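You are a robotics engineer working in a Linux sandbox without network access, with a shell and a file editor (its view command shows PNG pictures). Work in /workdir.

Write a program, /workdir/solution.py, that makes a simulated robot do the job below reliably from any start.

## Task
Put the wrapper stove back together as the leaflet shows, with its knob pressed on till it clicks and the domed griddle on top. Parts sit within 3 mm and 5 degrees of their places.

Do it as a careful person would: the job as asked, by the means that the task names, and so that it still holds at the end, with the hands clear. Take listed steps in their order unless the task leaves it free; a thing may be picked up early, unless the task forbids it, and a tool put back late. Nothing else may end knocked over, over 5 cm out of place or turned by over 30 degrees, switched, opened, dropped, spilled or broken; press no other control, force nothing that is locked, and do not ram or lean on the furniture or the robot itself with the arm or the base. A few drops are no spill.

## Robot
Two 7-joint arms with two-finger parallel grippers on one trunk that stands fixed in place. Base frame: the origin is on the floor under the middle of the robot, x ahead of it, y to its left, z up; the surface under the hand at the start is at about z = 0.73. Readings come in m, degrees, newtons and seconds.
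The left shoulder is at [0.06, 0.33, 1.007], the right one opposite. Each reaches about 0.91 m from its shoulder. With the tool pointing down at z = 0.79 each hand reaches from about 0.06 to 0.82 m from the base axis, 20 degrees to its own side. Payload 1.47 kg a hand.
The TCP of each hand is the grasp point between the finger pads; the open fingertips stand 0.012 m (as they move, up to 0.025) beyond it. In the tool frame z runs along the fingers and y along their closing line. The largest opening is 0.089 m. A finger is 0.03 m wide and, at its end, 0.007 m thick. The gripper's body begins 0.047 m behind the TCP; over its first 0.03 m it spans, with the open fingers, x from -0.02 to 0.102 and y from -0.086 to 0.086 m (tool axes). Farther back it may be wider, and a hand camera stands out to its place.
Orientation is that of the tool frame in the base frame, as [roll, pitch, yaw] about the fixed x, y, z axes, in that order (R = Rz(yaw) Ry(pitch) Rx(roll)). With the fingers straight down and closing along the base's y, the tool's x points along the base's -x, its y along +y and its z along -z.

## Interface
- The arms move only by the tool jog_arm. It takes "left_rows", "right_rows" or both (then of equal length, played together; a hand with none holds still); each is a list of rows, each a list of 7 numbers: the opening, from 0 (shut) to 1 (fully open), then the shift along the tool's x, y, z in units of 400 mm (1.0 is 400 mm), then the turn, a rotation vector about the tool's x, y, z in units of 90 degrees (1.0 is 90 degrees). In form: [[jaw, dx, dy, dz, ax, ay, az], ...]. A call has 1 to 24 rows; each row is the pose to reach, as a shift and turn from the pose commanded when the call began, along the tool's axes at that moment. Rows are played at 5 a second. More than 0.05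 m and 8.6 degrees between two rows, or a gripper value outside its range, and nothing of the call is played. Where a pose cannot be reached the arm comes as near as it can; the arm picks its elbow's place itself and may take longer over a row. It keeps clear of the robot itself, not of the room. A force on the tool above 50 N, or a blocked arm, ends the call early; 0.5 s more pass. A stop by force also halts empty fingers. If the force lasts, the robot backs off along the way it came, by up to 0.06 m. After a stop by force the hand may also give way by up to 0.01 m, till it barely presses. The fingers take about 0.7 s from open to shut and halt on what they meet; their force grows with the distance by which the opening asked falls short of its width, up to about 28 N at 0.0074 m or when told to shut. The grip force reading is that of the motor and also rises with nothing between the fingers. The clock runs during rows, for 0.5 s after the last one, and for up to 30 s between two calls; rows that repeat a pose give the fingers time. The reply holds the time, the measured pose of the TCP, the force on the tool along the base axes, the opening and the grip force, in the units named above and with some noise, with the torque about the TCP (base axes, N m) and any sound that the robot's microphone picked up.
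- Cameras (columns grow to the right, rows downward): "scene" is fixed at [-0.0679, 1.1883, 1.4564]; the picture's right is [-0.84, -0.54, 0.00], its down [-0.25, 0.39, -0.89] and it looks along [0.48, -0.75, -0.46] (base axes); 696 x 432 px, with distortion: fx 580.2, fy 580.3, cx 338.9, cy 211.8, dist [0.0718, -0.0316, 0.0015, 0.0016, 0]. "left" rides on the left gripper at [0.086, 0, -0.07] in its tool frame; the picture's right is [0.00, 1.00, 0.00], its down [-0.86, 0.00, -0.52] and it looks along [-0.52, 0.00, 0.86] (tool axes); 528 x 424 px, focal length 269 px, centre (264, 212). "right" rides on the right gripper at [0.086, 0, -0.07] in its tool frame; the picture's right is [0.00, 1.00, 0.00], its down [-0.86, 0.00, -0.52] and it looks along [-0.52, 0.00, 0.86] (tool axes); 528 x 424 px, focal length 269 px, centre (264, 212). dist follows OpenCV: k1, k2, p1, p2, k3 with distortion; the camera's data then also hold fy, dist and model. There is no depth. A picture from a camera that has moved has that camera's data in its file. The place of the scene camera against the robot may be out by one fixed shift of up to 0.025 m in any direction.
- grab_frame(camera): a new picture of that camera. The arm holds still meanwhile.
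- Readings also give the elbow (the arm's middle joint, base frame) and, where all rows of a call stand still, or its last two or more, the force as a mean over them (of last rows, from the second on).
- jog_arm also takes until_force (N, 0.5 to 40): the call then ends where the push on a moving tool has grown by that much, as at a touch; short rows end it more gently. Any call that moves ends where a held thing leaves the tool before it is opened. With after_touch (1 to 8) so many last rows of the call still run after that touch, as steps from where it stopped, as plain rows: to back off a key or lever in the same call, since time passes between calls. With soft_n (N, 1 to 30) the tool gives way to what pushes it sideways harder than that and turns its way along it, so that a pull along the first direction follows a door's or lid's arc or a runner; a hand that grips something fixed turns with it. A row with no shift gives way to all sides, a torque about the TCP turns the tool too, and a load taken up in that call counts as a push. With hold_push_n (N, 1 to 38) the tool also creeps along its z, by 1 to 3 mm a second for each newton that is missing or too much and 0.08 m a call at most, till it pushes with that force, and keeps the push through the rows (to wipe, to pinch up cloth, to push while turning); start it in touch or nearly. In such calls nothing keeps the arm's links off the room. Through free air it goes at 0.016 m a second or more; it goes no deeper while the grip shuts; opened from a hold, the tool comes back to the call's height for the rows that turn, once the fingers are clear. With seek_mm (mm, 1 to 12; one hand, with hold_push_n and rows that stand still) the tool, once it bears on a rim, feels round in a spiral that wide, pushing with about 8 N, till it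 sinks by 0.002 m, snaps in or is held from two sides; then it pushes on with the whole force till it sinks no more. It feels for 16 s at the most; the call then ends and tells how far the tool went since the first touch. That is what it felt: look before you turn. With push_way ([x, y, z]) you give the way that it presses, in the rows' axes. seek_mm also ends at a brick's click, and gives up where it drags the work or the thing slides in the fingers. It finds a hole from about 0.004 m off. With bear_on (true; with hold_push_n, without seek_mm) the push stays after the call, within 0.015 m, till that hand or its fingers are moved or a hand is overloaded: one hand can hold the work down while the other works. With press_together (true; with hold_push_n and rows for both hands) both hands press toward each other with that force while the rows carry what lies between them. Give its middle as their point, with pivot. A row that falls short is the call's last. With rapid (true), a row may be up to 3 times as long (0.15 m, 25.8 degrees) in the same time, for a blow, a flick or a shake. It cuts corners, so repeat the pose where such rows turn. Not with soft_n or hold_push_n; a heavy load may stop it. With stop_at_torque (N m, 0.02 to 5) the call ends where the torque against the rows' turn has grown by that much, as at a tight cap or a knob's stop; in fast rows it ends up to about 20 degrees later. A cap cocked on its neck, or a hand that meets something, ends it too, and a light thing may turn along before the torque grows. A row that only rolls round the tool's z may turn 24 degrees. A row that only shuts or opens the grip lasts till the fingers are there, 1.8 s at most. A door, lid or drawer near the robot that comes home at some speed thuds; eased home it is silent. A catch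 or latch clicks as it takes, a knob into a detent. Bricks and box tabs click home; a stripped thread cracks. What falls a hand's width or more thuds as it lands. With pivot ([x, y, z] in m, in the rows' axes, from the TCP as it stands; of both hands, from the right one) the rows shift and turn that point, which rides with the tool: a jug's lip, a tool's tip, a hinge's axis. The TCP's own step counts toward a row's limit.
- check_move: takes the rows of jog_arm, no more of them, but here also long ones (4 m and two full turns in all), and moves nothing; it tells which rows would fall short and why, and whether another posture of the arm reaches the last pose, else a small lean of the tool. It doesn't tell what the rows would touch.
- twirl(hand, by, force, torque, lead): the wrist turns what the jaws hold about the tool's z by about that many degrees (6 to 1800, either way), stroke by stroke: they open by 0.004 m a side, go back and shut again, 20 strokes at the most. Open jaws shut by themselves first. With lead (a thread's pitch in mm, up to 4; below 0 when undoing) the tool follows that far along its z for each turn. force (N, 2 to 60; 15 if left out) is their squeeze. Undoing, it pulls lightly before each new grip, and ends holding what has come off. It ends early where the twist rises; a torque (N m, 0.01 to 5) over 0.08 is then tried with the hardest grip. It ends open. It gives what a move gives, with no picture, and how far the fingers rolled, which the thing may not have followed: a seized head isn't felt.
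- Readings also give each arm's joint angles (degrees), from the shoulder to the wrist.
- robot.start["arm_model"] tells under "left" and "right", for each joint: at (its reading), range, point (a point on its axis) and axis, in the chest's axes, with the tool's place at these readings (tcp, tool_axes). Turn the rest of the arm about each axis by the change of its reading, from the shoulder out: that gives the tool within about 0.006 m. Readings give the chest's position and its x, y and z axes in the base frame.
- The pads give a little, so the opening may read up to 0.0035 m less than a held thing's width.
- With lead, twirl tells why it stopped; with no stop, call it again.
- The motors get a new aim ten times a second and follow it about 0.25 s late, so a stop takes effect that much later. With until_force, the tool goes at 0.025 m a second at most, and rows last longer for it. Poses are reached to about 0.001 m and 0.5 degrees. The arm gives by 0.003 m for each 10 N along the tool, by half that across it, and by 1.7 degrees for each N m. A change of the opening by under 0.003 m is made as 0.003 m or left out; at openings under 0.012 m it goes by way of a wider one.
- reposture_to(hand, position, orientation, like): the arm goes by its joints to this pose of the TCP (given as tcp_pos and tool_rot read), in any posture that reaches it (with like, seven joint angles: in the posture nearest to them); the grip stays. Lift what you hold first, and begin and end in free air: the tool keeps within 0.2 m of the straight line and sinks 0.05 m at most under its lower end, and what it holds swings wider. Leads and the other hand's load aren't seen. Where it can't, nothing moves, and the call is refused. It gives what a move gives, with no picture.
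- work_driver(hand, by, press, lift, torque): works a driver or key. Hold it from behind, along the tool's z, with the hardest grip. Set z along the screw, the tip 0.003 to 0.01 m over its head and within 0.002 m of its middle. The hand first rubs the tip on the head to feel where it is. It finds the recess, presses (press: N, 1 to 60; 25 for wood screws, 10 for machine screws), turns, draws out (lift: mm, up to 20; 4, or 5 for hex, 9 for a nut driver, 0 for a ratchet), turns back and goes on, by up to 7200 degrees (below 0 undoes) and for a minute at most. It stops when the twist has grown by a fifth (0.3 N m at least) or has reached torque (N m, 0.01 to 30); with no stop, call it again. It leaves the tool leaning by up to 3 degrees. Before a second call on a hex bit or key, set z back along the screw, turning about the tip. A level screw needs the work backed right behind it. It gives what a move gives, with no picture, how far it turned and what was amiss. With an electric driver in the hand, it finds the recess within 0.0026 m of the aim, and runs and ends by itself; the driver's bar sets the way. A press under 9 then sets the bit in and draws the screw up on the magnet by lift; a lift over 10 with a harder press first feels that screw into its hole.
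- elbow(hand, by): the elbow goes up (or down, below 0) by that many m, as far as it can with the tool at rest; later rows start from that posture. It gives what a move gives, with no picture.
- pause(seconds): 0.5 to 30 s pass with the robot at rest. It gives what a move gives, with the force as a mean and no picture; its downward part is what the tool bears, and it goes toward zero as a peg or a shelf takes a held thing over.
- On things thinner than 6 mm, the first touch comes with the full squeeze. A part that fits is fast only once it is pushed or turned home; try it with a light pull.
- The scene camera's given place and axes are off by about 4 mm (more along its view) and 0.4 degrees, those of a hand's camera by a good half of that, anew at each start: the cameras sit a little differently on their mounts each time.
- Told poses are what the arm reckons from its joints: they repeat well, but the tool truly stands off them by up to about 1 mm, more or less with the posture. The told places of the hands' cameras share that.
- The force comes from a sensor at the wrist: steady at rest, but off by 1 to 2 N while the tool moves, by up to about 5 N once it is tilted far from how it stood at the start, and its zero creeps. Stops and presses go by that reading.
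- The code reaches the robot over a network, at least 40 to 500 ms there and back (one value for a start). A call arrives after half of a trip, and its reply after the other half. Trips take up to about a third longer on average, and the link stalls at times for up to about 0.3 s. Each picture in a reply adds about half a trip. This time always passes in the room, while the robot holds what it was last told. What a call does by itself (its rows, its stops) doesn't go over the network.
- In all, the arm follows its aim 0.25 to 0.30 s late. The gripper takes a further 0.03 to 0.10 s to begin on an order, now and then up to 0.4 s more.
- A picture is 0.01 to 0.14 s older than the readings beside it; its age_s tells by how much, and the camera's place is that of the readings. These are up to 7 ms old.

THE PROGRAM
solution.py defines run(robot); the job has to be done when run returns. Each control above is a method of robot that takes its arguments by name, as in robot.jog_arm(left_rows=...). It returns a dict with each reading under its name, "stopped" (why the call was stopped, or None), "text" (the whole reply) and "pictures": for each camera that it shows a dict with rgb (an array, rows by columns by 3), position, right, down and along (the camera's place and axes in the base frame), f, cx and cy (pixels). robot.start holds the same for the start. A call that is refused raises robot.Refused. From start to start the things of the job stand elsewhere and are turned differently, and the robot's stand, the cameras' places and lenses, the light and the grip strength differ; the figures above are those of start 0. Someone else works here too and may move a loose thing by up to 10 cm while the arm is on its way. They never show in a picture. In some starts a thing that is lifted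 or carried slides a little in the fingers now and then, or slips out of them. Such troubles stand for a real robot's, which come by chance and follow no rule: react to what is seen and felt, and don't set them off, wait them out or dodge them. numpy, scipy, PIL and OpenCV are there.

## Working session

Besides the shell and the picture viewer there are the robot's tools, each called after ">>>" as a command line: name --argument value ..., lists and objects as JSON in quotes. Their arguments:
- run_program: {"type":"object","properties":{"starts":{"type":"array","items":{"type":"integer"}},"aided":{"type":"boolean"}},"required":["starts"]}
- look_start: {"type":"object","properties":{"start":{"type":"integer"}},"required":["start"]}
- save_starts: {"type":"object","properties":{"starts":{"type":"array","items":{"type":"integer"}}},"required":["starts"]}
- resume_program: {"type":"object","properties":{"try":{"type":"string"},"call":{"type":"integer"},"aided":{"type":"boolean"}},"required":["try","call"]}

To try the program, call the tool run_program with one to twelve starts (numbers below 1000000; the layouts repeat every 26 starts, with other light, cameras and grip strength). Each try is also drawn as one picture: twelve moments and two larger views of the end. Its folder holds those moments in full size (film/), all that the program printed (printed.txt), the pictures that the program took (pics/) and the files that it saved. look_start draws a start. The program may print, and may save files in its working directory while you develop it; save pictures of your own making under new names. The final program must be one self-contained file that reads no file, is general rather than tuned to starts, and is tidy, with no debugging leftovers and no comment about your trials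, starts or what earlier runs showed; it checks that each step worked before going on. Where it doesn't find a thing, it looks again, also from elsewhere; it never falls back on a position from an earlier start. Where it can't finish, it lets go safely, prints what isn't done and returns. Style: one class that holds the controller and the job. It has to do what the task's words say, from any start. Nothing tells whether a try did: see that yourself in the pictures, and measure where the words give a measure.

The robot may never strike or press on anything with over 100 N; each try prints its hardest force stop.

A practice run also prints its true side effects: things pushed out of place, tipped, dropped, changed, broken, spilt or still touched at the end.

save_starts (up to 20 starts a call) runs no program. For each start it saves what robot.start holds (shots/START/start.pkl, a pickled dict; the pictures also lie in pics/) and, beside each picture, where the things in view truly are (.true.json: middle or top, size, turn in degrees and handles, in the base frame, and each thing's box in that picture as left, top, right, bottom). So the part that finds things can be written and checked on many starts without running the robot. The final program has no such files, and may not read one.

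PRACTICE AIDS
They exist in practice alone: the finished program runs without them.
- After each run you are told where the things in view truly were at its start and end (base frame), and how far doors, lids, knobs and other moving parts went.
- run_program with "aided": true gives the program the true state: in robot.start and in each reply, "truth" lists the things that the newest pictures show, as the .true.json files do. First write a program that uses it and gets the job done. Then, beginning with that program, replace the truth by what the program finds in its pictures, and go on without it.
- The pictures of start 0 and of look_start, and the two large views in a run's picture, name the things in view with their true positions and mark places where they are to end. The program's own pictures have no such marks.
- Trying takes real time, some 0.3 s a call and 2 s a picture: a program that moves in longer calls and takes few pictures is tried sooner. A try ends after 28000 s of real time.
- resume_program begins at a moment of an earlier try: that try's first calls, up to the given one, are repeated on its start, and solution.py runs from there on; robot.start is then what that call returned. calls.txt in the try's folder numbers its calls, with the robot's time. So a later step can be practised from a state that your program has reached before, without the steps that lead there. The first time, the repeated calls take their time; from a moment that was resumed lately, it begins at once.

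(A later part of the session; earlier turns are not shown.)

View /workdir/pics/m.png

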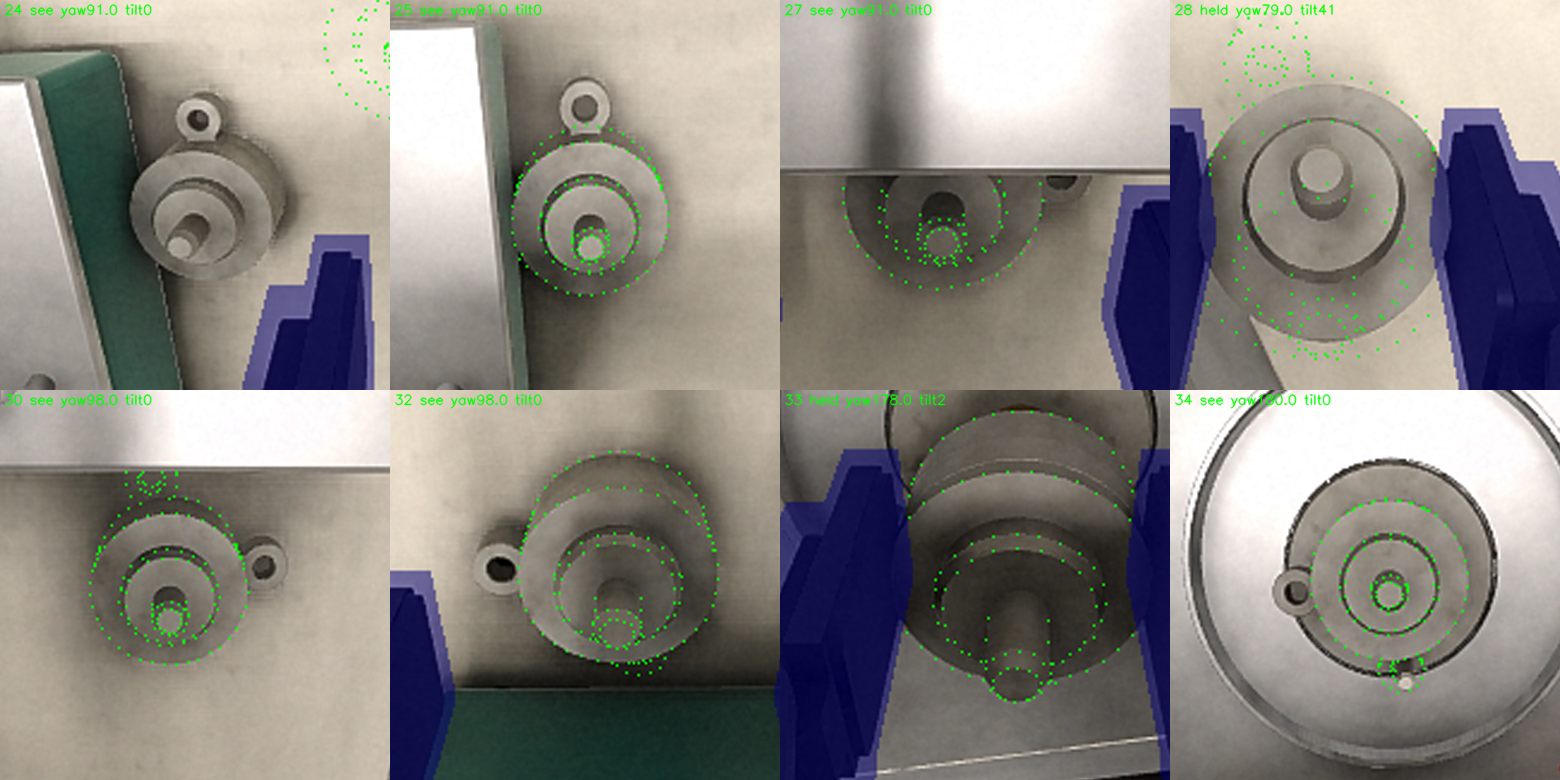

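```bash
cd /workdir; wc dev/src/*.py; cat dev/src/a_geo.py dev/src/b_things.py
```

```text
  255  1579 11366 dev/src/a_geo.py
   76   735  4496 dev/src/b_things.py
  162   986  8712 dev/src/c_motion.py
  267  1950 16134 dev/src/d_see.py
  120   859  7150 dev/src/e_plan.py
   89   539  4862 dev/src/f_look.py
  156   817  7435 dev/src/g_job.py
 1125  7465 60155 total
"""Puts the wrapper stove back together with two arms and their hand cameras.

Every thing is described by a small solid model. The program finds the things by matching the
models' edges to the pictures, plans a grip that both ends of the move allow, measures the held part
against the stove in one picture, lowers it by touch and checks by sight that it sits.
Poses are 4 x 4 matrices; the models are written in mm, everything else is in m and degrees.
"""
from itertools import product

import cv2
import numpy as np
from numpy.linalg import inv, norm
from scipy.optimize import least_squares
from scipy.spatial.transform import Rotation

MM = 1e-3
HANDS = ('right', 'left')
TABLE_TOP = 0.730
BOARD_TOP = 0.738
FULL_OPENING = 0.089
HOVER = 0.045
SHOULDER = {'left': np.array([0.06, 0.33, 1.007]), 'right': np.array([0.06, -0.33, 1.007])}


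# ---------------------------------------------------------------------------------- poses

def unit(v):
    return v / np.maximum(norm(v, axis=-1, keepdims=True), 1e-12)


def dot(a, b):
    return (a * b).sum(-1)


def twist(v):
    """Pose(s) from a shift and a rotation vector (radians)."""
    v = np.asarray(v, float)
    T = np.tile(np.eye(4), v.shape[:-1] + (1, 1))
    T[..., :3, :3] = Rotation.from_rotvec(v[..., 3:]).as_matrix()
    T[..., :3, 3] = v[..., :3]
    return T


def untwist(T):
    return np.r_[T[:3, 3], Rotation.from_matrix(T[:3, :3]).as_rotvec()]


def pose(x=0.0, y=0.0, z=0.0, yaw=0.0):
    return twist([x, y, z, 0, 0, np.radians(yaw)])


def tool_down(yaw, pitch=0.0):
    """Fingers down. At yaw 0 the camera is on the robot's side; pitch leans the tips away from it."""
    return pose(yaw=yaw) @ twist([0, 0, 0, 0, np.radians(180 - pitch), 0])


def placed(T, points):
    """The points as seen from outside the frame(s) T."""
    return points @ np.swapaxes(T[..., :3, :3], -1, -2) + T[..., None, :3, 3]


def heading(T):
    return np.degrees(np.arctan2(-T[..., 0, 1], T[..., 1, 1]))


def tilt(T):
    return np.degrees(np.arccos(np.clip(T[..., 2, 2], -1, 1)))


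def spread(shift, lift, lean, turn, frame=np.eye(4)):
    """The doubt in a pose as six moves (columns): mm across and along a frame's z, degrees of lean and turn."""
    sizes = np.r_[np.r_[np.ones(2) * shift, lift] * MM, np.radians(np.r_[np.ones(2) * lean, turn])]
    return np.array([untwist(frame @ move @ inv(frame)) for move in twist(np.diag(sizes))]).T


# ---------------------------------------------------------------------------------- solids

def lathe(outline, x=0, y=0, smooth=()):
    """A counter-clockwise (r, z) outline swept round a vertical axis; smooth corners show no edge."""
    return dict(round=True, outline=np.array(outline, float) * MM, frame=pose(x * MM, y * MM), smooth=smooth)


def prism(outline, width, yaw=0, y=0):
    """A convex counter-clockwise (x, z) outline drawn out along y and turned about z."""
    return dict(round=False, outline=np.array(outline, float) * MM, frame=pose(yaw=yaw) @ pose(y=y * MM),
                half=width * MM / 2)


def block(x0, x1, z0, z1, width, y=0):
    return prism([(x0, z0), (x1, z0), (x1, z1), (x0, z1)], width, 0, y)


def peg(r, z0, z1, bevel, x=0, y=0):
    return lathe([(0, z0), (r, z0), (r, z1 - bevel), (r - bevel, z1), (0, z1)], x, y)


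def tube(inner, outer, z0, z1, x=0, y=0):
    return lathe([(inner, z0), (outer, z0), (outer, z1), (inner, z1)], x, y)


def sides(solid):
    """Start, end and outward normal of each side of a solid's outline."""
    a = solid['outline']
    b = np.roll(a, -1, axis=0)
    along = unit(b - a)
    return a, b, np.c_[along[:, 1], -along[:, 0]]


def between(a, b, count):
    return a + np.multiply.outer((np.arange(count) + 0.5) / count, np.subtract(b, a))


def circle(r, z, count):
    angle = between(0, 2 * np.pi, count)
    return np.c_[r * np.cos(angle), r * np.sin(angle), np.full(count, z)]


def skin(model, gap):
    """Points on the surface of a model, at most `gap` apart."""
    def steps(a, b):
        return np.linspace(a, b, int(norm(np.subtract(b, a)) / gap) + 2)

    points = []
    for solid in model:
        a, b, _ = sides(solid)
        rim = np.vstack([steps(p, q)[:-1] for p, q in zip(a, b)])
        if solid['round']:
            local = [circle(r, z, int(2 * np.pi * r / gap) + 1) for r, z in rim]
        else:
            ends = np.vstack([steps(p, a.mean(0)) for p in rim])
            ends = ends[np.unique(np.round(ends / gap), axis=0, return_index=True)[1]]
            local = [np.insert(rim, 1, y, axis=1) for y in steps(-solid['half'], solid['half'])]
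            local += [np.insert(ends, 1, y, axis=1) for y in (-solid['half'], solid['half'])]
        points.append(placed(solid['frame'], np.vstack(local)))
    return np.vstack(points)


def edges(model, eye):
    """Points on the edges and outlines of a model as seen from `eye`, and their tangents."""
    points, tangents, proud = [], [], 0.04 * MM
    for solid in model:
        a, b, normal = sides(solid)
        corners = a + unit(normal + np.roll(normal, 1, axis=0)) * proud
        lines, runs = [], []
        if solid['round']:
            for k, (r, z) in enumerate(corners):
                if a[k, 0] > 0 and k not in solid['smooth']:
                    ring = circle(r, z, int(np.clip(r / MM * 1.6, 14, 110)))
                    runs.append((ring, unit(np.cross([0, 0, 1], ring))))
            ex, ey = eye[:2] - solid['frame'][:2, 3]
            for (r, z0), (_, z1), n in zip(a, b, normal):
                if n[0] > 0.97 and z1 - z0 > 3.5 * MM:
                    for sign in (-1, 1):
                        angle = np.arctan2(ey, ex) + sign * np.arccos(min(r / np.hypot(ex, ey), 1))
                        x, y = (r + proud) * np.cos(angle), (r + proud) * np.sin(angle)
                        lines.append(((x, y, z0), (x, y, z1)))
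        else:
            half = solid['half'] + proud
            for (x0, z0), (x1, z1) in zip(corners, np.roll(corners, -1, axis=0)):
                lines += [((x0, -half, z0), (x1, -half, z1)), ((x0, half, z0), (x1, half, z1)),
                          ((x0, -half, z0), (x0, half, z0))]
        for p, q in np.array(lines).reshape(-1, 2, 3):
            count = int(np.clip(norm(q - p) / (4 * MM), 1, 40))
            runs.append((between(p, q, count), np.tile(unit(q - p), (count, 1))))
        for run_points, run_tangents in runs:
            points.append(placed(solid['frame'], run_points))
            tangents.append(run_tangents @ solid['frame'][:3, :3].T)
    return np.vstack(points), np.vstack(tangents)


def hidden(model, points, eye):
    """Which points the model hides from `eye`."""
    hit = np.zeros(len(points), bool)
    with np.errstate(all='ignore'):
        for solid in model:
            a, b, normal = sides(solid)
            start = placed(inv(solid['frame']), points)
            ray = placed(inv(solid['frame']), eye[None]) - start
            if not solid['round']:
                faces = np.r_[np.insert(normal, 1, 0, axis=1), [[0, -1, 0], [0, 1, 0]]]
                rate = ray @ faces.T
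                t = (np.r_[dot(normal, a), solid['half'], solid['half']] - start @ faces.T) / rate
                hit |= np.where(rate < 0, t, 0).max(1).clip(0) < np.where(rate >= 0, t, 1).min(1).clip(None, 1)
                continue
            for (r0, z0), (r1, z1) in zip(a, b):
                if z0 == z1:
                    t = (z0 - start[:, 2]) / ray[:, 2]
                    r = norm(start[:, :2] + t[:, None] * ray[:, :2], axis=1)
                    hit |= (t > 0) & (t < 1) & (r >= min(r0, r1)) & (r <= max(r0, r1))
                elif r0 + r1 > 0:
                    slope = (r1 - r0) / (z1 - z0)
                    r, dr = r0 + slope * (start[:, 2] - z0), slope * ray[:, 2]
                    qa = dot(ray[:, :2], ray[:, :2]) - dr ** 2
                    qb = dot(start[:, :2], ray[:, :2]) - r * dr
                    root = np.sqrt(qb ** 2 - qa * (dot(start[:, :2], start[:, :2]) - r ** 2))
                    for t in ((-qb - root) / qa, (-qb + root) / qa):
                        z = start[:, 2] + t * ray[:, 2]
                        hit |= (t > 0) & (t < 1) & (z >= min(z0, z1)) & (z <= max(z0, z1))
    return hit


# ---------------------------------------------------------------------------------- the robot

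RESTING = {'left': pose(0.28, 0.38, 1.03) @ tool_down(70), 'right': pose(0.31, -0.39, 1.03) @ tool_down(-70)}
READY = {'left': pose(0.42, 0.25, 1.02) @ tool_down(70), 'right': pose(0.50, -0.33, 1.02) @ tool_down(-70)}


def fingertip(opening):
    """How far the fingertips stand beyond the TCP; they swing forward as they shut."""
    return np.sqrt(0.055 ** 2 - (opening / 2 - 0.009) ** 2) - 0.030


def hand_shape(opening):
    """Fingertips, fingers, knuckles, body, camera and wrist as blocks in the tool frame."""
    half, tip = opening / MM / 2, fingertip(opening) / MM
    fingers = [block(-reach, reach, tip - back, tip - front, thick, side * (half + thick / 2))
               for reach, front, back, thick in ((15, 0, 14, 7), (15, 14, 38, 13), (17, 38, 70, 24))
               for side in (-1, 1)]
    return fingers + [block(-20, 20, -110, -45, 110 + 1.4 * half), block(20, 105, -120, -50, 100),
                      block(-50, 50, -290, -85, 110)]


def arm_joints(hand, tools):
    """Joint angles of the elbow-up posture for tool pose(s), and the reach that is left to spare."""
    upper, upper_bend = np.hypot(0.0525, 0.293), np.arctan2(0.0525, 0.293)
    fore, fore_bend = np.hypot(0.0775, 0.3425), np.arctan2(0.0775, 0.3425)
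    x, z = tools[..., :3, 0], tools[..., :3, 2]
    forearm = flange = tools[..., :3, 3] - 0.2468 * z - SHOULDER[hand]
    for _ in range(5):
        offset = unit(forearm - dot(forearm, z)[..., None] * z)
        wrist = flange - 0.076 * offset
        far = norm(wrist, axis=-1)
        span = far.clip(0.1, upper + fore - 1e-6)
        bearing, dip = np.arctan2(wrist[..., 1], wrist[..., 0]), np.arccos(wrist[..., 2] / far)
        shoulder = dip - upper_bend - np.arccos((upper ** 2 + span ** 2 - fore ** 2) / (2 * upper * span))
        slope = dip + fore_bend + np.arccos((fore ** 2 + span ** 2 - upper ** 2) / (2 * fore * span))
        forearm = np.stack([np.sin(slope) * np.cos(bearing), np.sin(slope) * np.sin(bearing), np.cos(slope)], -1)
    elbow_axis = np.stack([-np.sin(bearing), np.cos(bearing), 0 * bearing], -1)
    wrist_axis = unit(np.cross(forearm, z))
    roll = np.arctan2(dot(np.cross(elbow_axis, wrist_axis), forearm), dot(elbow_axis, wrist_axis))
    spin = np.arctan2(dot(np.cross(offset, x), z), dot(offset, x))
    side = 1 if hand == 'right' else -1
    angles = [side * bearing, shoulder, 0 * far, slope - shoulder, side * roll, np.arccos(dot(forearm, z)), side * spin]
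    return np.degrees(np.stack(angles, -1)), upper + fore - far


def strain(hand, tools):
    """How awkward tool pose(s) are for an arm; infinite where it can't safely take them.

    The right upper arm must not lean far back, as its elbow would then swing out to the wall.
    """
    angles, spare = arm_joints(hand, tools)
    spin, back = np.abs(angles[..., 6]), -angles[..., 1] * (hand == 'right')
    allowed = (spare > 0.012) & (spin < 168) & (back < 16) & (angles[..., 3] < 165) & (angles[..., 5] > 20)
    return np.where(allowed, 0.02 / spare.clip(0.012) + (spin - 145).clip(0) / 40 + back.clip(0) / 15, np.inf)


# ---------------------------------------------------------------------------------- the things

STOVE, FURNITURE, FINGERS = 'stove body', 'furniture', 'fingers'
KNOB, DISH, HEAD, RING, CAP = 'knob', 'drip dish', 'burner head', 'brass ring', 'burner cap'
GUARD, SUPPORT, GRIDDLE = 'wind guard', 'pan support', 'griddle'
ORDER = (KNOB, DISH, HEAD, RING, CAP, GUARD, SUPPORT, GRIDDLE)

# Each model stands on z = 0. The stove's origin is on the burner's axis and its x runs to its back;
# the head's eye lies toward its -x, the support's eyes and the griddle's handle along their x. The
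# furniture is the room to keep out of, as seen from the stove: the leaflet, the wall and the fridge.
# The fingers are the ends of the fully open ones, in the tool frame.
MODELS = {
    STOVE: [block(-127.6, 87.6, 60.5, 66, 219.2), block(-125.6, 85.6, 8, 60.5, 215.2),
            peg(36, 66, 72.4, 1.6), peg(10, 72.4, 88.6, 1.8), peg(3, 72.4, 100, 1, -31),
            peg(4, 66, 83.5, 1.6, 0, 92), peg(4, 66, 83.5, 1.6, 0, -92),
            tube(0, 7, 66, 66.3, -98, -78), peg(4, 66.3, 81.7, 1, -98, -78)],
    FURNITURE: [prism([(140, 0), (380, 0), (380, 270), (260, 270)], 480, y=-20),
                block(-400, 380, 0, 700, 10, -585), block(-180, 380, 0, 700, 10, 640)],
    FINGERS: [solid for side in (-1, 1) for solid in (block(-14.5, 14.5, -24, 10.3, 2.8, side * 45.8),
                                                      block(-14.7, 14.7, -2, 10.5, 4.8, side * 49.6))],
    KNOB: [peg(18.5, 0, 20.4, 3)],
    DISH: [lathe([(37.3, 0), (68, 0), (68, 16), (66, 16), (66, 3), (37.3, 3)])],
    HEAD: [tube(0, 24, 0, 24), peg(15, 24, 30.5, 1.7), peg(5, 30.5, 46, 1.5), tube(3.8, 7.6, 0, 11, -31.2)],
    RING: [tube(16, 26, 0, 11)],
    CAP: [tube(0, 18.5, 0, 15.8)],
    GUARD: [tube(61.5, 64, 0, 36)],
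    SUPPORT: [tube(70, 79, 0, 5.8), tube(4.7, 11, 0, 5.5, 92), tube(4.7, 11, 0, 5.5, -92)] + [
        prism(outline, 6, yaw) for yaw in (45, 135, 225, 315) for outline in (
            [(71, 5.8), (79, 5.8), (84, 54), (71, 54)],
            [(71, 54), (94.5, 54), (94.5, 66), (41, 66), (41, 61)],
            [(87, 66), (94.5, 66), (94.5, 77), (92, 77), (87, 70)])],
    GRIDDLE: [lathe([(0, 0), (85, 0), (85, 9.5), (68, 16.2), (51, 21.3), (34, 25), (17, 27.3), (0, 28)],
                    smooth=(3, 4, 5, 6)),
              block(79, 108, 13, 16, 15.5), block(108, 190, 14, 24, 21.5)],
}
BOARD_MIDDLE, BOARD_HALF = np.array([-0.043, 0]), np.array([0.172, 0.452])

# How to know a thing: the height (mm) of its clearest circles, the least share of its edges that
# has to show, and the ranges of hue (degrees), saturation and brightness (1 is the board's).
LOOKS = {
    STOVE: (71, 0.4, (-30, 330), (0, 0.3), (0.25, 2)),
    KNOB: (17.5, 0.45, (3, 32), (0.4, 1), (0.2, 2)),
    DISH: (16, 0.5, (-30, 330), (0, 0.2), (0.3, 2)),
    HEAD: (26, 0.4, (-30, 330), (0, 0.2), (0.28, 0.92)),
    RING: (11, 0.45, (33, 68), (0.2, 1), (0.25, 2)),
    CAP: (14, 0.45, (-30, 330), (0, 0.45), (0, 0.42)),
    GUARD: (36, 0.5, (-15, 16), (0.3, 1), (0.1, 1.2)),
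    SUPPORT: (4, 0.45, (-30, 330), (0, 0.5), (0, 0.5)),
    GRIDDLE: (9, 0.5, (-30, 330), (0, 0.8), (0.1, 0.72)),
}

# The turns (degrees) about its axis that leave a thing looking the same.
ANY_TURN = tuple(range(0, 360, 15))
SYMMETRY = {STOVE: (0,), KNOB: ANY_TURN, DISH: ANY_TURN, HEAD: (0,), RING: ANY_TURN, CAP: ANY_TURN,
            GUARD: ANY_TURN, SUPPORT: (0, 180), GRIDDLE: (0,)}

# Where each part belongs on the stove: x, y, z (mm) and its turn.
SEATS = {KNOB: (-98, -78, 68, 0), DISH: (0, 0, 66, 0), HEAD: (0, 0, 72.6, 0), RING: (0, 0, 96.6, 0),
         CAP: (0, 0, 107.8, 0), GUARD: (0, 0, 69.6, 0), SUPPORT: (0, 0, 66, 90), GRIDDLE: (0, 0, 133.6, 90)}

# How each part is taken, the fingers closing along a radius (mm): the width between them, their
# opening before, their middle's distance from the axis, the height of their tips, how much of a
# tip's half width has something under it, and the directions that the radius may have. The heavy
# parts are held along an arm or the handle, as they would swivel between the pads if held across.
GRIPS = {
    KNOB: (38, 58, 0, 4, 15, ANY_TURN),
    DISH: (4, 22, 67, 5.5, 15, ANY_TURN),
    HEAD: (48, 68, 0, 6, 15, (60, 70, 80, 90, 100, 110, 120)),
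    RING: (52, 72, 0, 2.5, 15, ANY_TURN),
    CAP: (38, 58, 0, 3.5, 15, ANY_TURN),
    GUARD: (4, 22, 62.5, 19, 15, ANY_TURN),
    SUPPORT: (54, 70, 67.8, 53, 0, (45, 135, 225, 315)),
    GRIDDLE: (82, 89, 149, 18, 8, (0,)),
}
```

```bash
cd /workdir; cat dev/src/c_motion.py dev/src/d_see.py
```

```text
class StoveAssembler:
    """Controls the robot and does the job."""

    def __init__(self, robot):
        self.robot = robot
        self.state = robot.start
        self.opening = {hand: FULL_OPENING for hand in HANDS}
        self.mount = {hand: inv(self.tool(hand)) @ self.told_camera(robot.start['pictures'][hand]) for hand in HANDS}
        self.skins = {name: skin(model, 0.012 if name == FURNITURE else 0.005) for name, model in MODELS.items()}
        self.radius = {name: norm(points[:, :2], axis=1).max() for name, points in self.skins.items()}
        self.where = {}
        self.views = {name: [] for name in ORDER}
        self.held = None
        self.random = np.random.default_rng(0)

    # ------------------------------------------------------------------------------ moving

    def tool(self, hand):
        T = pose(*self.state[hand + '_tcp_pos'])
        T[:3, :3] = Rotation.from_euler('xyz', self.state[hand + '_tool_rot'], degrees=True).as_matrix()
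        return T

    def jog(self, hand, moves, **options):
        """Plays moves given from the present pose; tells whether all of them ran."""
        scale = np.repeat([0.4, np.pi / 2], 3)
        rows = [[self.opening[hand] / FULL_OPENING, *(untwist(move) / scale).tolist()] for move in moves]
        self.state = self.robot.jog_arm(**{hand + '_rows': rows}, **options)
        return not self.state['stopped']

    def set_opening(self, hand, opening):
        self.opening[hand] = float(np.clip(opening, 0, FULL_OPENING))
        self.jog(hand, [np.eye(4)] * 4)

    def glide(self, hand, waypoints, step=0.035, **options):
        """Goes through the tool poses in straight lines; tells whether nothing stopped it."""
        path = [self.tool(hand)]
        for waypoint in waypoints:
            move = untwist(inv(path[-1]) @ waypoint)
            count = int(max(norm(move[:3]) / step, np.degrees(norm(move[3:])) / 7.5)) + 1
            path += list(path[-1] @ twist(np.outer(np.arange(1, count + 1) / count, move)))
        path = np.array(path[1:] + path[-1:])
        return all(self.jog(hand, inv(self.tool(hand)) @ path[k:k + 22], **options) for k in range(0, len(path), 22))

    def move(self, hand, waypoints, step=0.035):
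        if not self.glide(hand, waypoints, step):
            raise RuntimeError(f'the {hand} arm was stopped: {self.state["stopped"]}')

    def reposture(self, hand, goal):
        """Goes to a pose in free air by the joints, into the elbow-up posture."""
        angles = Rotation.from_matrix(goal[:3, :3]).as_euler('xyz', degrees=True)
        self.state = self.robot.reposture_to(hand=hand, position=goal[:3, 3].tolist(), orientation=angles.tolist(),
                                             like=arm_joints(hand, goal)[0].tolist())

    def obstacles(self, without=None):
        return np.vstack([np.zeros((1, 3))] + [placed(T, self.skins[name]) for name, T in self.where.items()
                                               if name != without])

    def floor(self, points):
        """The height of the board, or of the table beside it, under the points."""
        on_board = np.abs(placed(inv(self.where[FURNITURE]), points)[:, :2] - BOARD_MIDDLE) < BOARD_HALF
        return np.where(on_board.all(1), BOARD_TOP, TABLE_TOP)

    @staticmethod
    def cells(points):
        """The cells of a relief map under the points."""
        index = np.clip((points[..., :2] + 1.5) / 0.005, 0, 599).astype(int)
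        return index[..., 0], index[..., 1]

    def relief(self, without=None):
        """A map of the heights that a moving hand and its load have to stay above."""
        points = self.obstacles(without)
        heights = np.full((600, 600), BOARD_TOP + 0.075, np.float32)
        np.maximum.at(heights, self.cells(points), points[:, 2])
        return cv2.dilate(heights, cv2.getStructuringElement(cv2.MORPH_ELLIPSE, (7, 7))) + 0.012

    def sunk(self, relief, poses, body):
        """How far a body (points) at each of the poses has to rise to clear the relief."""
        points = placed(poses, body)
        return (relief[self.cells(points)] - points[..., 2]).max(-1)

    def route(self, hand, start, end, relief, body, anchor):
        """Waypoints that rise, cross above the relief and come down, or None if the arm can't.

        `anchor`, a point in the tool frame, goes straight unless something stands in the way.
        """
        side = 1 if hand == 'left' else -1
        wrist_turn = side * np.diff(arm_joints(hand, np.array([start, end]))[0][:, 6])[0]
        turn = heading(end) - heading(start)
        turn += 360 * np.round((wrist_turn - turn) / 360)
        lean = untwist(inv(start) @ pose(yaw=-turn) @ end) * [0, 0, 0, 1, 1, 1]
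        first, last = placed(start, anchor[None])[0], placed(end, anchor[None])[0]
        count = int(max(norm(last - first) / 0.03, abs(turn) / 7, np.degrees(norm(lean)) / 7)) + 2
        share = np.linspace(0, 1, count)
        straight = twist(np.outer(share, [0, 0, 0, 0, 0, np.radians(turn)])) @ start @ twist(np.outer(share, lean))
        straight[:, :3, 3] = first + np.outer(share, last - first) - straight[:, :3, :3] @ anchor
        best = (np.inf, None)
        for bow in np.array([(0, 0), (-5, 0), (0, -5), (5, 0), (-10, 0), (-7, -7), (-10, -14)]) * [0.01, 0.01 * side]:
            path = straight.copy()
            path[:, :2, 3] += np.outer(np.sin(np.pi * share).clip(0) ** 0.5, bow)
            for _ in range(3):
                level = (path[:, 2, 3] + self.sunk(relief, path, body)).max()
                path[:, 2, 3] = np.maximum(path[:, 2, 3], level)
                short = (0.016 - arm_joints(hand, path)[1]).clip(0, 0.03)
                path[:, :2, 3] += unit(SHOULDER[hand][:2] - path[:, :2, 3]) * short[:, None]
            cost = path[:, 2, 3].mean() + 0.3 * norm(bow)
            angles, spare = arm_joints(hand, path)
            if (cost < best[0] and spare.min() > 0.01 and np.abs(np.diff(angles[:, 6])).max() < 40
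                    and (hand == 'left' or angles[:, 1].min() > -24)
                    and self.sunk(relief, path, body).max() < 0.004):
                best = (cost, [*path, end])
        return best[1]

    def way(self, hand, start, end, name=None, grip=None):
        """The route for the empty hand, or for the hand with a part in the given grip."""
        body, anchor = skin(hand_shape(FULL_OPENING if name is None else GRIPS[name][0] * MM), 0.015), np.zeros(3)
        if name is not None:
            body, anchor = np.r_[body, placed(inv(grip), self.skins[name][::3])], inv(grip)[:3, 3]
        return self.route(hand, start, end, self.relief(name), body, anchor)

    def travel(self, hand, goal, name=None, grip=None):
        """Takes the hand, and the part that it holds, to a pose by a way above everything."""
        path = self.way(hand, self.tool(hand), goal, name, grip)
        if path is None:
            raise RuntimeError(f'the {hand} hand finds no free way')
        self.move(hand, path, 0.045 if name is None else 0.025)
        if name is None and abs(self.state[hand + '_joint angles'][2]) > 22:
            self.reposture(hand, goal)

    def parked(self, hand):
        return norm(self.tool(hand)[:3, 3] - RESTING[hand][:3, 3]) < 0.02

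    def park(self, hand):
        if not self.parked(hand):
            self.travel(hand, READY[hand])
            self.reposture(hand, RESTING[hand])

    def call_on(self, hand):
        """Leaves the room over the table to one hand."""
        self.park(HANDS[1 - HANDS.index(hand)])
        if self.parked(hand):
            self.reposture(hand, READY[hand])

    def viewpoint(self, hand, target, distance, yaw):
        """A tool pose, turned as near to `yaw` as suits the arm, that shows the target above the fingers."""
        yaws, pitches = (grid.ravel() for grid in np.meshgrid(np.arange(-180, 180, 15), np.arange(-20, 31, 10)))
        aim = placed(self.mount[hand], distance * unit(np.array([[0, -0.22, 1]])))[0]
        tools = np.array([tool_down(yaw + turn, pitch) for turn, pitch in zip(yaws, pitches)])
        tools[:, :3, 3] = target - tools[:, :3, :3] @ aim
        rise = self.sunk(self.relief(), tools, skin(hand_shape(FULL_OPENING), 0.02)).clip(0) + 0.01
        tools[:, 2, 3] += rise
        cost = strain(hand, tools) + np.abs(yaws) / 60 + (pitches / 30) ** 2 + rise / 0.05
        if np.isinf(cost.min()):
            raise RuntimeError(f'the {hand} camera cannot be brought over {target.round(2)}')
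        return tools[cost.argmin()]

    @staticmethod
    def told_camera(picture):
        T = pose(*picture['position'])
        T[:3, :3] = Rotation.from_matrix(np.c_[picture['right'], picture['down'], picture['along']]).as_matrix()
        return T

    def take(self, hand):
        picture = self.robot.grab_frame(camera=hand)['pictures'][hand]
        return self.prepare(picture, hand, self.tool(hand), self.state[hand + '_grip_width'])

    def prepare(self, picture, hand, tool, opening):
        """A picture with what the matching needs: the part free of fingers, colours and edge directions."""
        rgb = cv2.GaussianBlur(picture['rgb'].astype(np.float32), (0, 0), 0.6)
        view = dict(hand=hand, tool=tool, rgb=rgb, f=picture['f'], light=255 * (rgb / 255) ** 1.5,
                    centre=np.array([picture['cx'], picture['cy']]) - 0.5)
        free = np.zeros(rgb.shape[:2], np.uint8)
        free[1:-20, 1:-1] = 1
        for solid in hand_shape(opening)[:7]:
            points = placed(inv(self.mount[hand]), skin([solid], 1))
            cv2.fillConvexPoly(free, cv2.convexHull(self.pixels(view, points).astype(np.int32)), 0)
        view['free'] = cv2.erode(free, np.ones((7, 7), np.uint8)) > 0
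        white = np.percentile(rgb[view['free']], 85, axis=0).astype(np.float32)
        view['hsv'] = cv2.cvtColor(rgb / white, cv2.COLOR_RGB2HSV)
        view['hsv'][..., 0] = (view['hsv'][..., 0] + 30) % 360 - 30
        view['fine'] = self.edge_flow(rgb)
        view['coarse'] = cv2.GaussianBlur(view['fine'], (0, 0), 1.6)
        return view

    @staticmethod
    def edge_flow(rgb):
        """The direction of the edge at each pixel as a doubled angle's cosine and sine; short where it is faint."""
        gx, gy = (cv2.Sobel(rgb, cv2.CV_32F, k, 1 - k) / 8 for k in (1, 0))
        energy = (gx ** 2 + gy ** 2).sum(2) + (2 + 0.02 * rgb.mean(2)) ** 2
        return np.dstack([(gx ** 2 - gy ** 2).sum(2), 2 * (gx * gy).sum(2)]) / energy[..., None]

    def camera(self, view):
        return view['tool'] @ self.mount[view['hand']]

    @staticmethod
    def pixels(view, points):
        """Where points, given in the camera's frame, lie in the picture."""
        return (points[..., :2] / points[..., 2:].clip(0.005) * view['f'] + view['centre']).clip(-3000, 3000)

    @staticmethod
    def lookup(image, uv):
        column, row = np.moveaxis(np.round(uv).astype(int), -1, 0)
        return image[row.clip(0, image.shape[0] - 1), column.clip(0, image.shape[1] - 1)]

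    def project(self, view, poses, points, tangents):
        """Pixels of a thing's edge points at the pose(s), and the edges' normals in the picture."""
        to_camera = inv(self.camera(view)) @ poses
        uv = self.pixels(view, placed(to_camera, points))
        along = unit(self.pixels(view, placed(to_camera, points + 1e-4 * tangents)) - uv)
        return uv, along[..., ::-1] * [-1, 1]

    def in_sight(self, name, T, view, points):
        """Which points of a thing are in the picture and hidden neither by itself nor by other things."""
        eye, world = self.camera(view)[:3, 3], placed(T, points)
        seen = self.lookup(view['free'], self.pixels(view, placed(inv(self.camera(view)), world)))
        for other, at in {**self.where, name: T}.items():
            near = norm(at[:2, 3] - T[:2, 3]) < self.radius[other] + self.radius[name] + 0.05
            if other == name or (near and other in LOOKS and name != FINGERS):
                seen[seen] = ~hidden(MODELS[other], placed(inv(at), world[seen]), placed(inv(at), eye[None])[0])
        return seen

    def visible_edges(self, name, T, view):
        points, tangents = edges(MODELS[name], (inv(T) @ self.camera(view))[:3, 3])
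        seen = self.in_sight(name, T, view, points)
        return points[seen], tangents[seen]

    def agreement(self, view, level, uv, normal):
        """How well the picture's edges run along the model's at each point, from -1 to 1."""
        flow, nx, ny = self.lookup(view[level], uv), normal[..., 0], normal[..., 1]
        return (flow[..., 0] * (nx ** 2 - ny ** 2) + flow[..., 1] * 2 * nx * ny) * self.lookup(view['free'], uv)

    def edge_score(self, name, T, views):
        values = [self.agreement(view, 'fine', *self.project(view, T, *self.visible_edges(name, T, view)))
                  for view in views]
        return np.concatenate(values).sum() / (sum(map(len, values)) + 8)

    def colour_match(self, name, view, uv):
        low, high = np.array(LOOKS[name][2:]).T
        hsv = self.lookup(view['hsv'], uv)
        return ((hsv >= low) & (hsv <= high)).all(-1) & self.lookup(view['free'], uv)

    def colour_score(self, name, T, views):
        """The share of a thing's visible surface that has its colour."""
        points = self.skins[name][::max(1, len(self.skins[name]) // 600)]
        points = points + 0.3 * MM * unit(points - points.mean(0))
        matches = [self.colour_match(name, view, self.pixels(view, placed(
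            inv(self.camera(view)) @ T, points[self.in_sight(name, T, view, points)]))) for view in views]
        return np.concatenate(matches).sum() / (sum(map(len, matches)) + 2)

    def edge_offsets(self, name, T, view, scale):
        """For each edge point: how its pixel moves with the pose, the way to the picture's edge, a weight."""
        points, tangents = self.visible_edges(name, T, view)
        if len(points) < 4:
            return np.zeros((0, 6)), np.zeros(0), np.zeros(0)
        uv, normal = self.project(view, T, points, tangents)
        across = np.arange(-int(3 * scale) - 1, int(3 * scale) + 1.1, 0.5)
        spots = uv[:, None] + normal[:, None] * across[:, None]
        along = normal[:, None, ::-1] * [-1, 1]
        profile = sum(cv2.remap(view['light'], (spots + k * along).astype(np.float32), None, cv2.INTER_CUBIC,
                                borderMode=cv2.BORDER_REPLICATE) for k in (-1, 0, 1)) / 3
        slope = np.sqrt(((profile[:, 2:] - profile[:, :-2]) ** 2).mean(-1))
        before, here, after = slope[:, :-2], slope[:, 1:-1], slope[:, 2:]
        strength = np.where((here > before) & (here >= after) & (here > 2.5), here, 0)
        offset = across[2:-2] + (0.25 * (before - after) / np.minimum(before - 2 * here + after, -1e-6)).clip(-1, 1)
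        best = np.arange(len(uv)), (np.sqrt(strength) * np.exp(-0.5 * (offset / scale) ** 2)).argmax(1)
        nudged = inv(self.camera(view)) @ T @ twist(1e-5 * np.eye(6))
        motion = dot(self.pixels(view, placed(nudged, points)) - uv, normal).T / 1e-5
        return motion, offset[best], np.sqrt(np.minimum(strength[best] / 15, 1)) * min(1, 150 / len(uv))

    def refine(self, name, T, views, deviation, prior=None, scales=(3, 2, 1.4, 1, 1)):
        """Draws a pose onto the pictures' edges, held to `prior` by `deviation`; also gives its information."""
        prior, stiffness = T if prior is None else prior, inv(deviation @ deviation.T)
        for scale in scales:
            motion, offset, weight = map(np.concatenate, zip(*(self.edge_offsets(name, T, v, scale) for v in views)))
            step = np.zeros(6)
            for _ in range(6):
                weighted = motion.T * weight / (1 + ((offset - motion @ step) / (0.5 * scale)) ** 2)
                information = weighted @ motion + stiffness
                step = np.linalg.solve(information, weighted @ offset - stiffness @ untwist(inv(prior) @ T))
            T = T @ twist(step)
        return T, information

    def promise(self, name, guesses, views):
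        """A rough edge score for each of many poses that lie near the first."""
        total, count = np.zeros(len(guesses)), 8
        for view in views:
            points, tangents = self.visible_edges(name, guesses[0], view)
            thin = len(points) // 120 + 1
            uv, normal = self.project(view, guesses, points[::thin], tangents[::thin])
            total += thin * self.agreement(view, 'coarse', uv, normal).sum(-1)
            count += len(points)
        return total / count

    def best_fit(self, name, guesses, views, deviation, keep=4):
        """Refines the first guess and the most promising others; gives the best pose and its score."""
        promise = self.promise(name, guesses, views)
        marks = placed(guesses, self.radius[name] * np.r_[np.eye(3), np.zeros((1, 3))])
        chosen = [0]
        while len(chosen) <= keep:
            promise[norm(marks - marks[chosen[-1]], axis=-1).max(-1) < 0.003] = -np.inf
            chosen.append(promise.argmax())
        fits = [self.refine(name, guesses[k], views, deviation)[0] for k in dict.fromkeys(chosen)]
        scores = [self.edge_score(name, T, views) for T in fits]
        best = np.argmax(np.add(scores, 0.015 * (np.arange(len(fits)) == 0)))
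        return fits[best], scores[best]

    def jostled(self, deviation, count=800):
        """Small random moves, the first of them none."""
        return twist(np.r_[np.zeros((1, 6)), self.random.normal(size=(count, 6))] @ deviation.T)

    def spot(self, name, views, middle, reach, level, count):
        """The places within `reach` (x, y) of `middle` that look most like the thing standing at `level`."""
        cell, height = 2 * MM, LOOKS[name][0] * MM
        centred = [solid for solid in MODELS[name] if solid['round'] and not solid['frame'][:2, 3].any()]
        outline = np.vstack([solid['outline'] for solid in centred])
        radii = outline[(np.abs(outline[:, 1] - height) < 5.5 * MM) & (outline[:, 0] > 0), 0]
        size = int(radii.max() / cell) + 4
        u, v = np.meshgrid(*[np.arange(-size, size + 1) * cell] * 2)
        r, angle = np.hypot(u, v), np.arctan2(v, u)
        rims = np.exp(-(np.abs(r[..., None] - radii).min(-1) / (2 * MM)) ** 2)
        face = (r <= radii.max()) & (r >= outline[:, 0].min() - MM)
        x, y = np.meshgrid(*(np.arange(c - d - size * cell, c + d + size * cell, cell) for c, d in zip(middle, reach)))
        plane = np.dstack([x, y, np.full_like(x, level + height)])

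        def gather(image, kernel, total):
            return cv2.filter2D(image.astype(np.float32), -1, kernel / total.sum(), borderType=cv2.BORDER_CONSTANT)

        likeness, seen = 0, 0.6
        for view in views:
            camera = self.camera(view)
            uv = self.pixels(view, placed(inv(camera), plane))
            weight = self.lookup(view['free'], uv) * (unit(camera[:3, 3] - plane)[..., 2] - 0.55).clip(0, 0.3) / 0.3
            flow = self.edge_flow(cv2.remap(view['rgb'], uv.astype(np.float32), None, cv2.INTER_LINEAR))
            likeness += (gather(flow[..., 0] * weight, rims * np.cos(2 * angle), rims)
                         + gather(flow[..., 1] * weight, rims * np.sin(2 * angle), rims)
                         + 0.5 * gather(self.colour_match(name, view, uv) * weight, face, face))
            seen += gather(weight, rims, rims)
        likeness = (likeness / seen)[size:-size, size:-size]
        x, y = x[size:-size, size:-size], y[size:-size, size:-size]
        for other, T in self.where.items():
            if other != name and other in ORDER and abs(T[2, 3] - level) < 0.015 and level < BOARD_TOP + 0.015:
                likeness[np.hypot(x - T[0, 3], y - T[1, 3]) < 0.025] = -1
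        places = []
        for _ in range(count):
            best = np.unravel_index(likeness.argmax(), x.shape)
            places.append(pose(x[best], y[best], level))
            likeness[np.hypot(x - x[best], y - y[best]) < 0.015] = -1
        return places

    def best_turn(self, name, place, views):
        """The turn about its axis at which a thing at a rough place best fits the pictures."""
        fans = np.array([[place @ pose(yaw=yaw + turn) for turn in (0, -15, -10, -5, 5, 10, 15, 20)]
                         for yaw in range(0, 360 // len(SYMMETRY[name]), 40)])
        promise = np.array([self.promise(name, fan, views) for fan in fans])
        return fans[np.unravel_index(promise.argmax(), promise.shape)]

    def settle(self, name, guess, views, keep):
        """The best pose of a thing near a guess, flat unless a lean fits clearly better; and its score."""
        lean = 0.3 if name == STOVE else min(12, 0.35 / self.radius[name])
        turn = 0.01 if SYMMETRY[name] is ANY_TURN else 3
        guesses = guess @ self.jostled(spread(2.5, 3, lean, turn, pose(z=LOOKS[name][0] * MM)))
        T, score = self.best_fit(name, guesses, views, spread(6, 6, 1.5 * lean, 2 * turn), keep)
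        level, slack = self.bed(name, T)
        if abs(T[2, 3] - level) < 0.015:
            eye = self.camera(views[-1])[:3, 3]
            middle = placed(T, np.array([[0, 0, LOOKS[name][0] * MM]]))[0]
            middle += (level + LOOKS[name][0] * MM - middle[2]) * (middle - eye) / (middle - eye)[2]
            guesses = pose(*middle[:2], level, heading(T)) @ self.jostled(spread(2, 0, 0, turn / 3), 200)
            flat, flat_score = self.best_fit(name, guesses, views, spread(6, 0.3, 0.1, 2 * turn), 2)
            if flat_score > score - slack:
                return flat, flat_score
        return T, score

    def bed(self, name, T):
        """The level that a thing would lie flat on at a pose, and how much worse that may fit than a lean."""
        if name == STOVE:
            return BOARD_TOP, 0.1
        seat = self.seats(name)[0]
        if norm(seat[:2, 3] - T[:2, 3]) < 0.006:
            return seat[2, 3], 0.06
        levels = self.floor(placed(T, circle(0.008, 0, 8) + [0.033 * (name == GRIDDLE), 0, 0]))
        return levels.max(), 0.12 if levels.min() == BOARD_TOP else 0.02

    def convincing(self, name, T, views):
        return self.edge_score(name, T, views) > LOOKS[name][1] and self.colour_score(name, T, views) > 0.25

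    def search(self, name, views, middle, reach, level=BOARD_TOP):
        """The pose of a thing that the pictures show in this area, or None."""
        best = (0.0, None)
        for place in self.spot(name, views, middle, reach, level, 3):
            near = sorted(views, key=lambda view: self.view_cost(view, place[:3, 3]))[:3]
            if SYMMETRY[name] is not ANY_TURN:
                place = self.best_turn(name, place, near)
            T, score = self.settle(name, place, near, 1)
            score += 0.3 * self.colour_score(name, T, near)
            if score > best[0] and self.convincing(name, T, near):
                best = (score, T)
        return best[1]

    def view_cost(self, view, point):
        """Low for a picture that shows the point from near and steeply."""
        camera = self.camera(view)
        shown = self.lookup(view['free'], self.pixels(view, placed(inv(camera), point + circle(0.03, 0, 8))))
        return norm(camera[:3, 3] - point) ** 2 / (camera[2, 3] - point[2]) + (1 - shown.mean())

    def calibrate(self, hand, views):
        """Finds how a camera sits on its hand from the fingers and from the stove in several pictures."""
        mount, stove = self.mount[hand], self.where[STOVE]
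        held = [dict(view, tool=np.eye(4), free=np.ones_like(view['free'])) for view in views]
        fingers, _ = self.best_fit(FINGERS, self.jostled(spread(1.8, 1.8, 0.2, 0.2)), held, spread(3, 3, 0.3, 0.3))
        sightings = [(None, *self.refine(FINGERS, fingers, held, spread(10, 10, 3, 3), scales=(1,)), 0.1)]
        for view in views:
            rough, score = self.best_fit(STOVE, stove @ self.jostled(spread(3, 3, 0.3, 0.5), 300), [view],
                                         spread(6, 6, 1, 1), 1)
            if score > 0.35:
                sightings.append((view['tool'], *self.refine(STOVE, rough, [view], spread(10, 10, 3, 3), scales=(1,)), 0.5))
        weights = [np.linalg.cholesky(inv(inv(information) + spread(noise, noise, 0.1, 0.1) ** 2)).T
                   for _, _, information, noise in sightings]

        def misfit(x):
            true_stove, told = stove @ pose(x[0], x[1], 0, x[2]), mount @ twist(-x[3:]) @ inv(mount)
            errors = [weight @ untwist(inv(seen) @ (told if tool is None else tool @ told @ inv(tool) @ true_stove))
                      for (tool, seen, _, _), weight in zip(sightings, weights)]
            return np.r_[np.concatenate(errors), x[3:] / np.diag(spread(2, 2, 0.25, 0.25))]

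        x = least_squares(misfit, np.zeros(9), loss='soft_l1', x_scale=MM).x
        self.mount[hand] = mount @ twist(x[3:])
        self.where[STOVE] = self.where[FURNITURE] = stove @ pose(x[0], x[1], 0, x[2])
```

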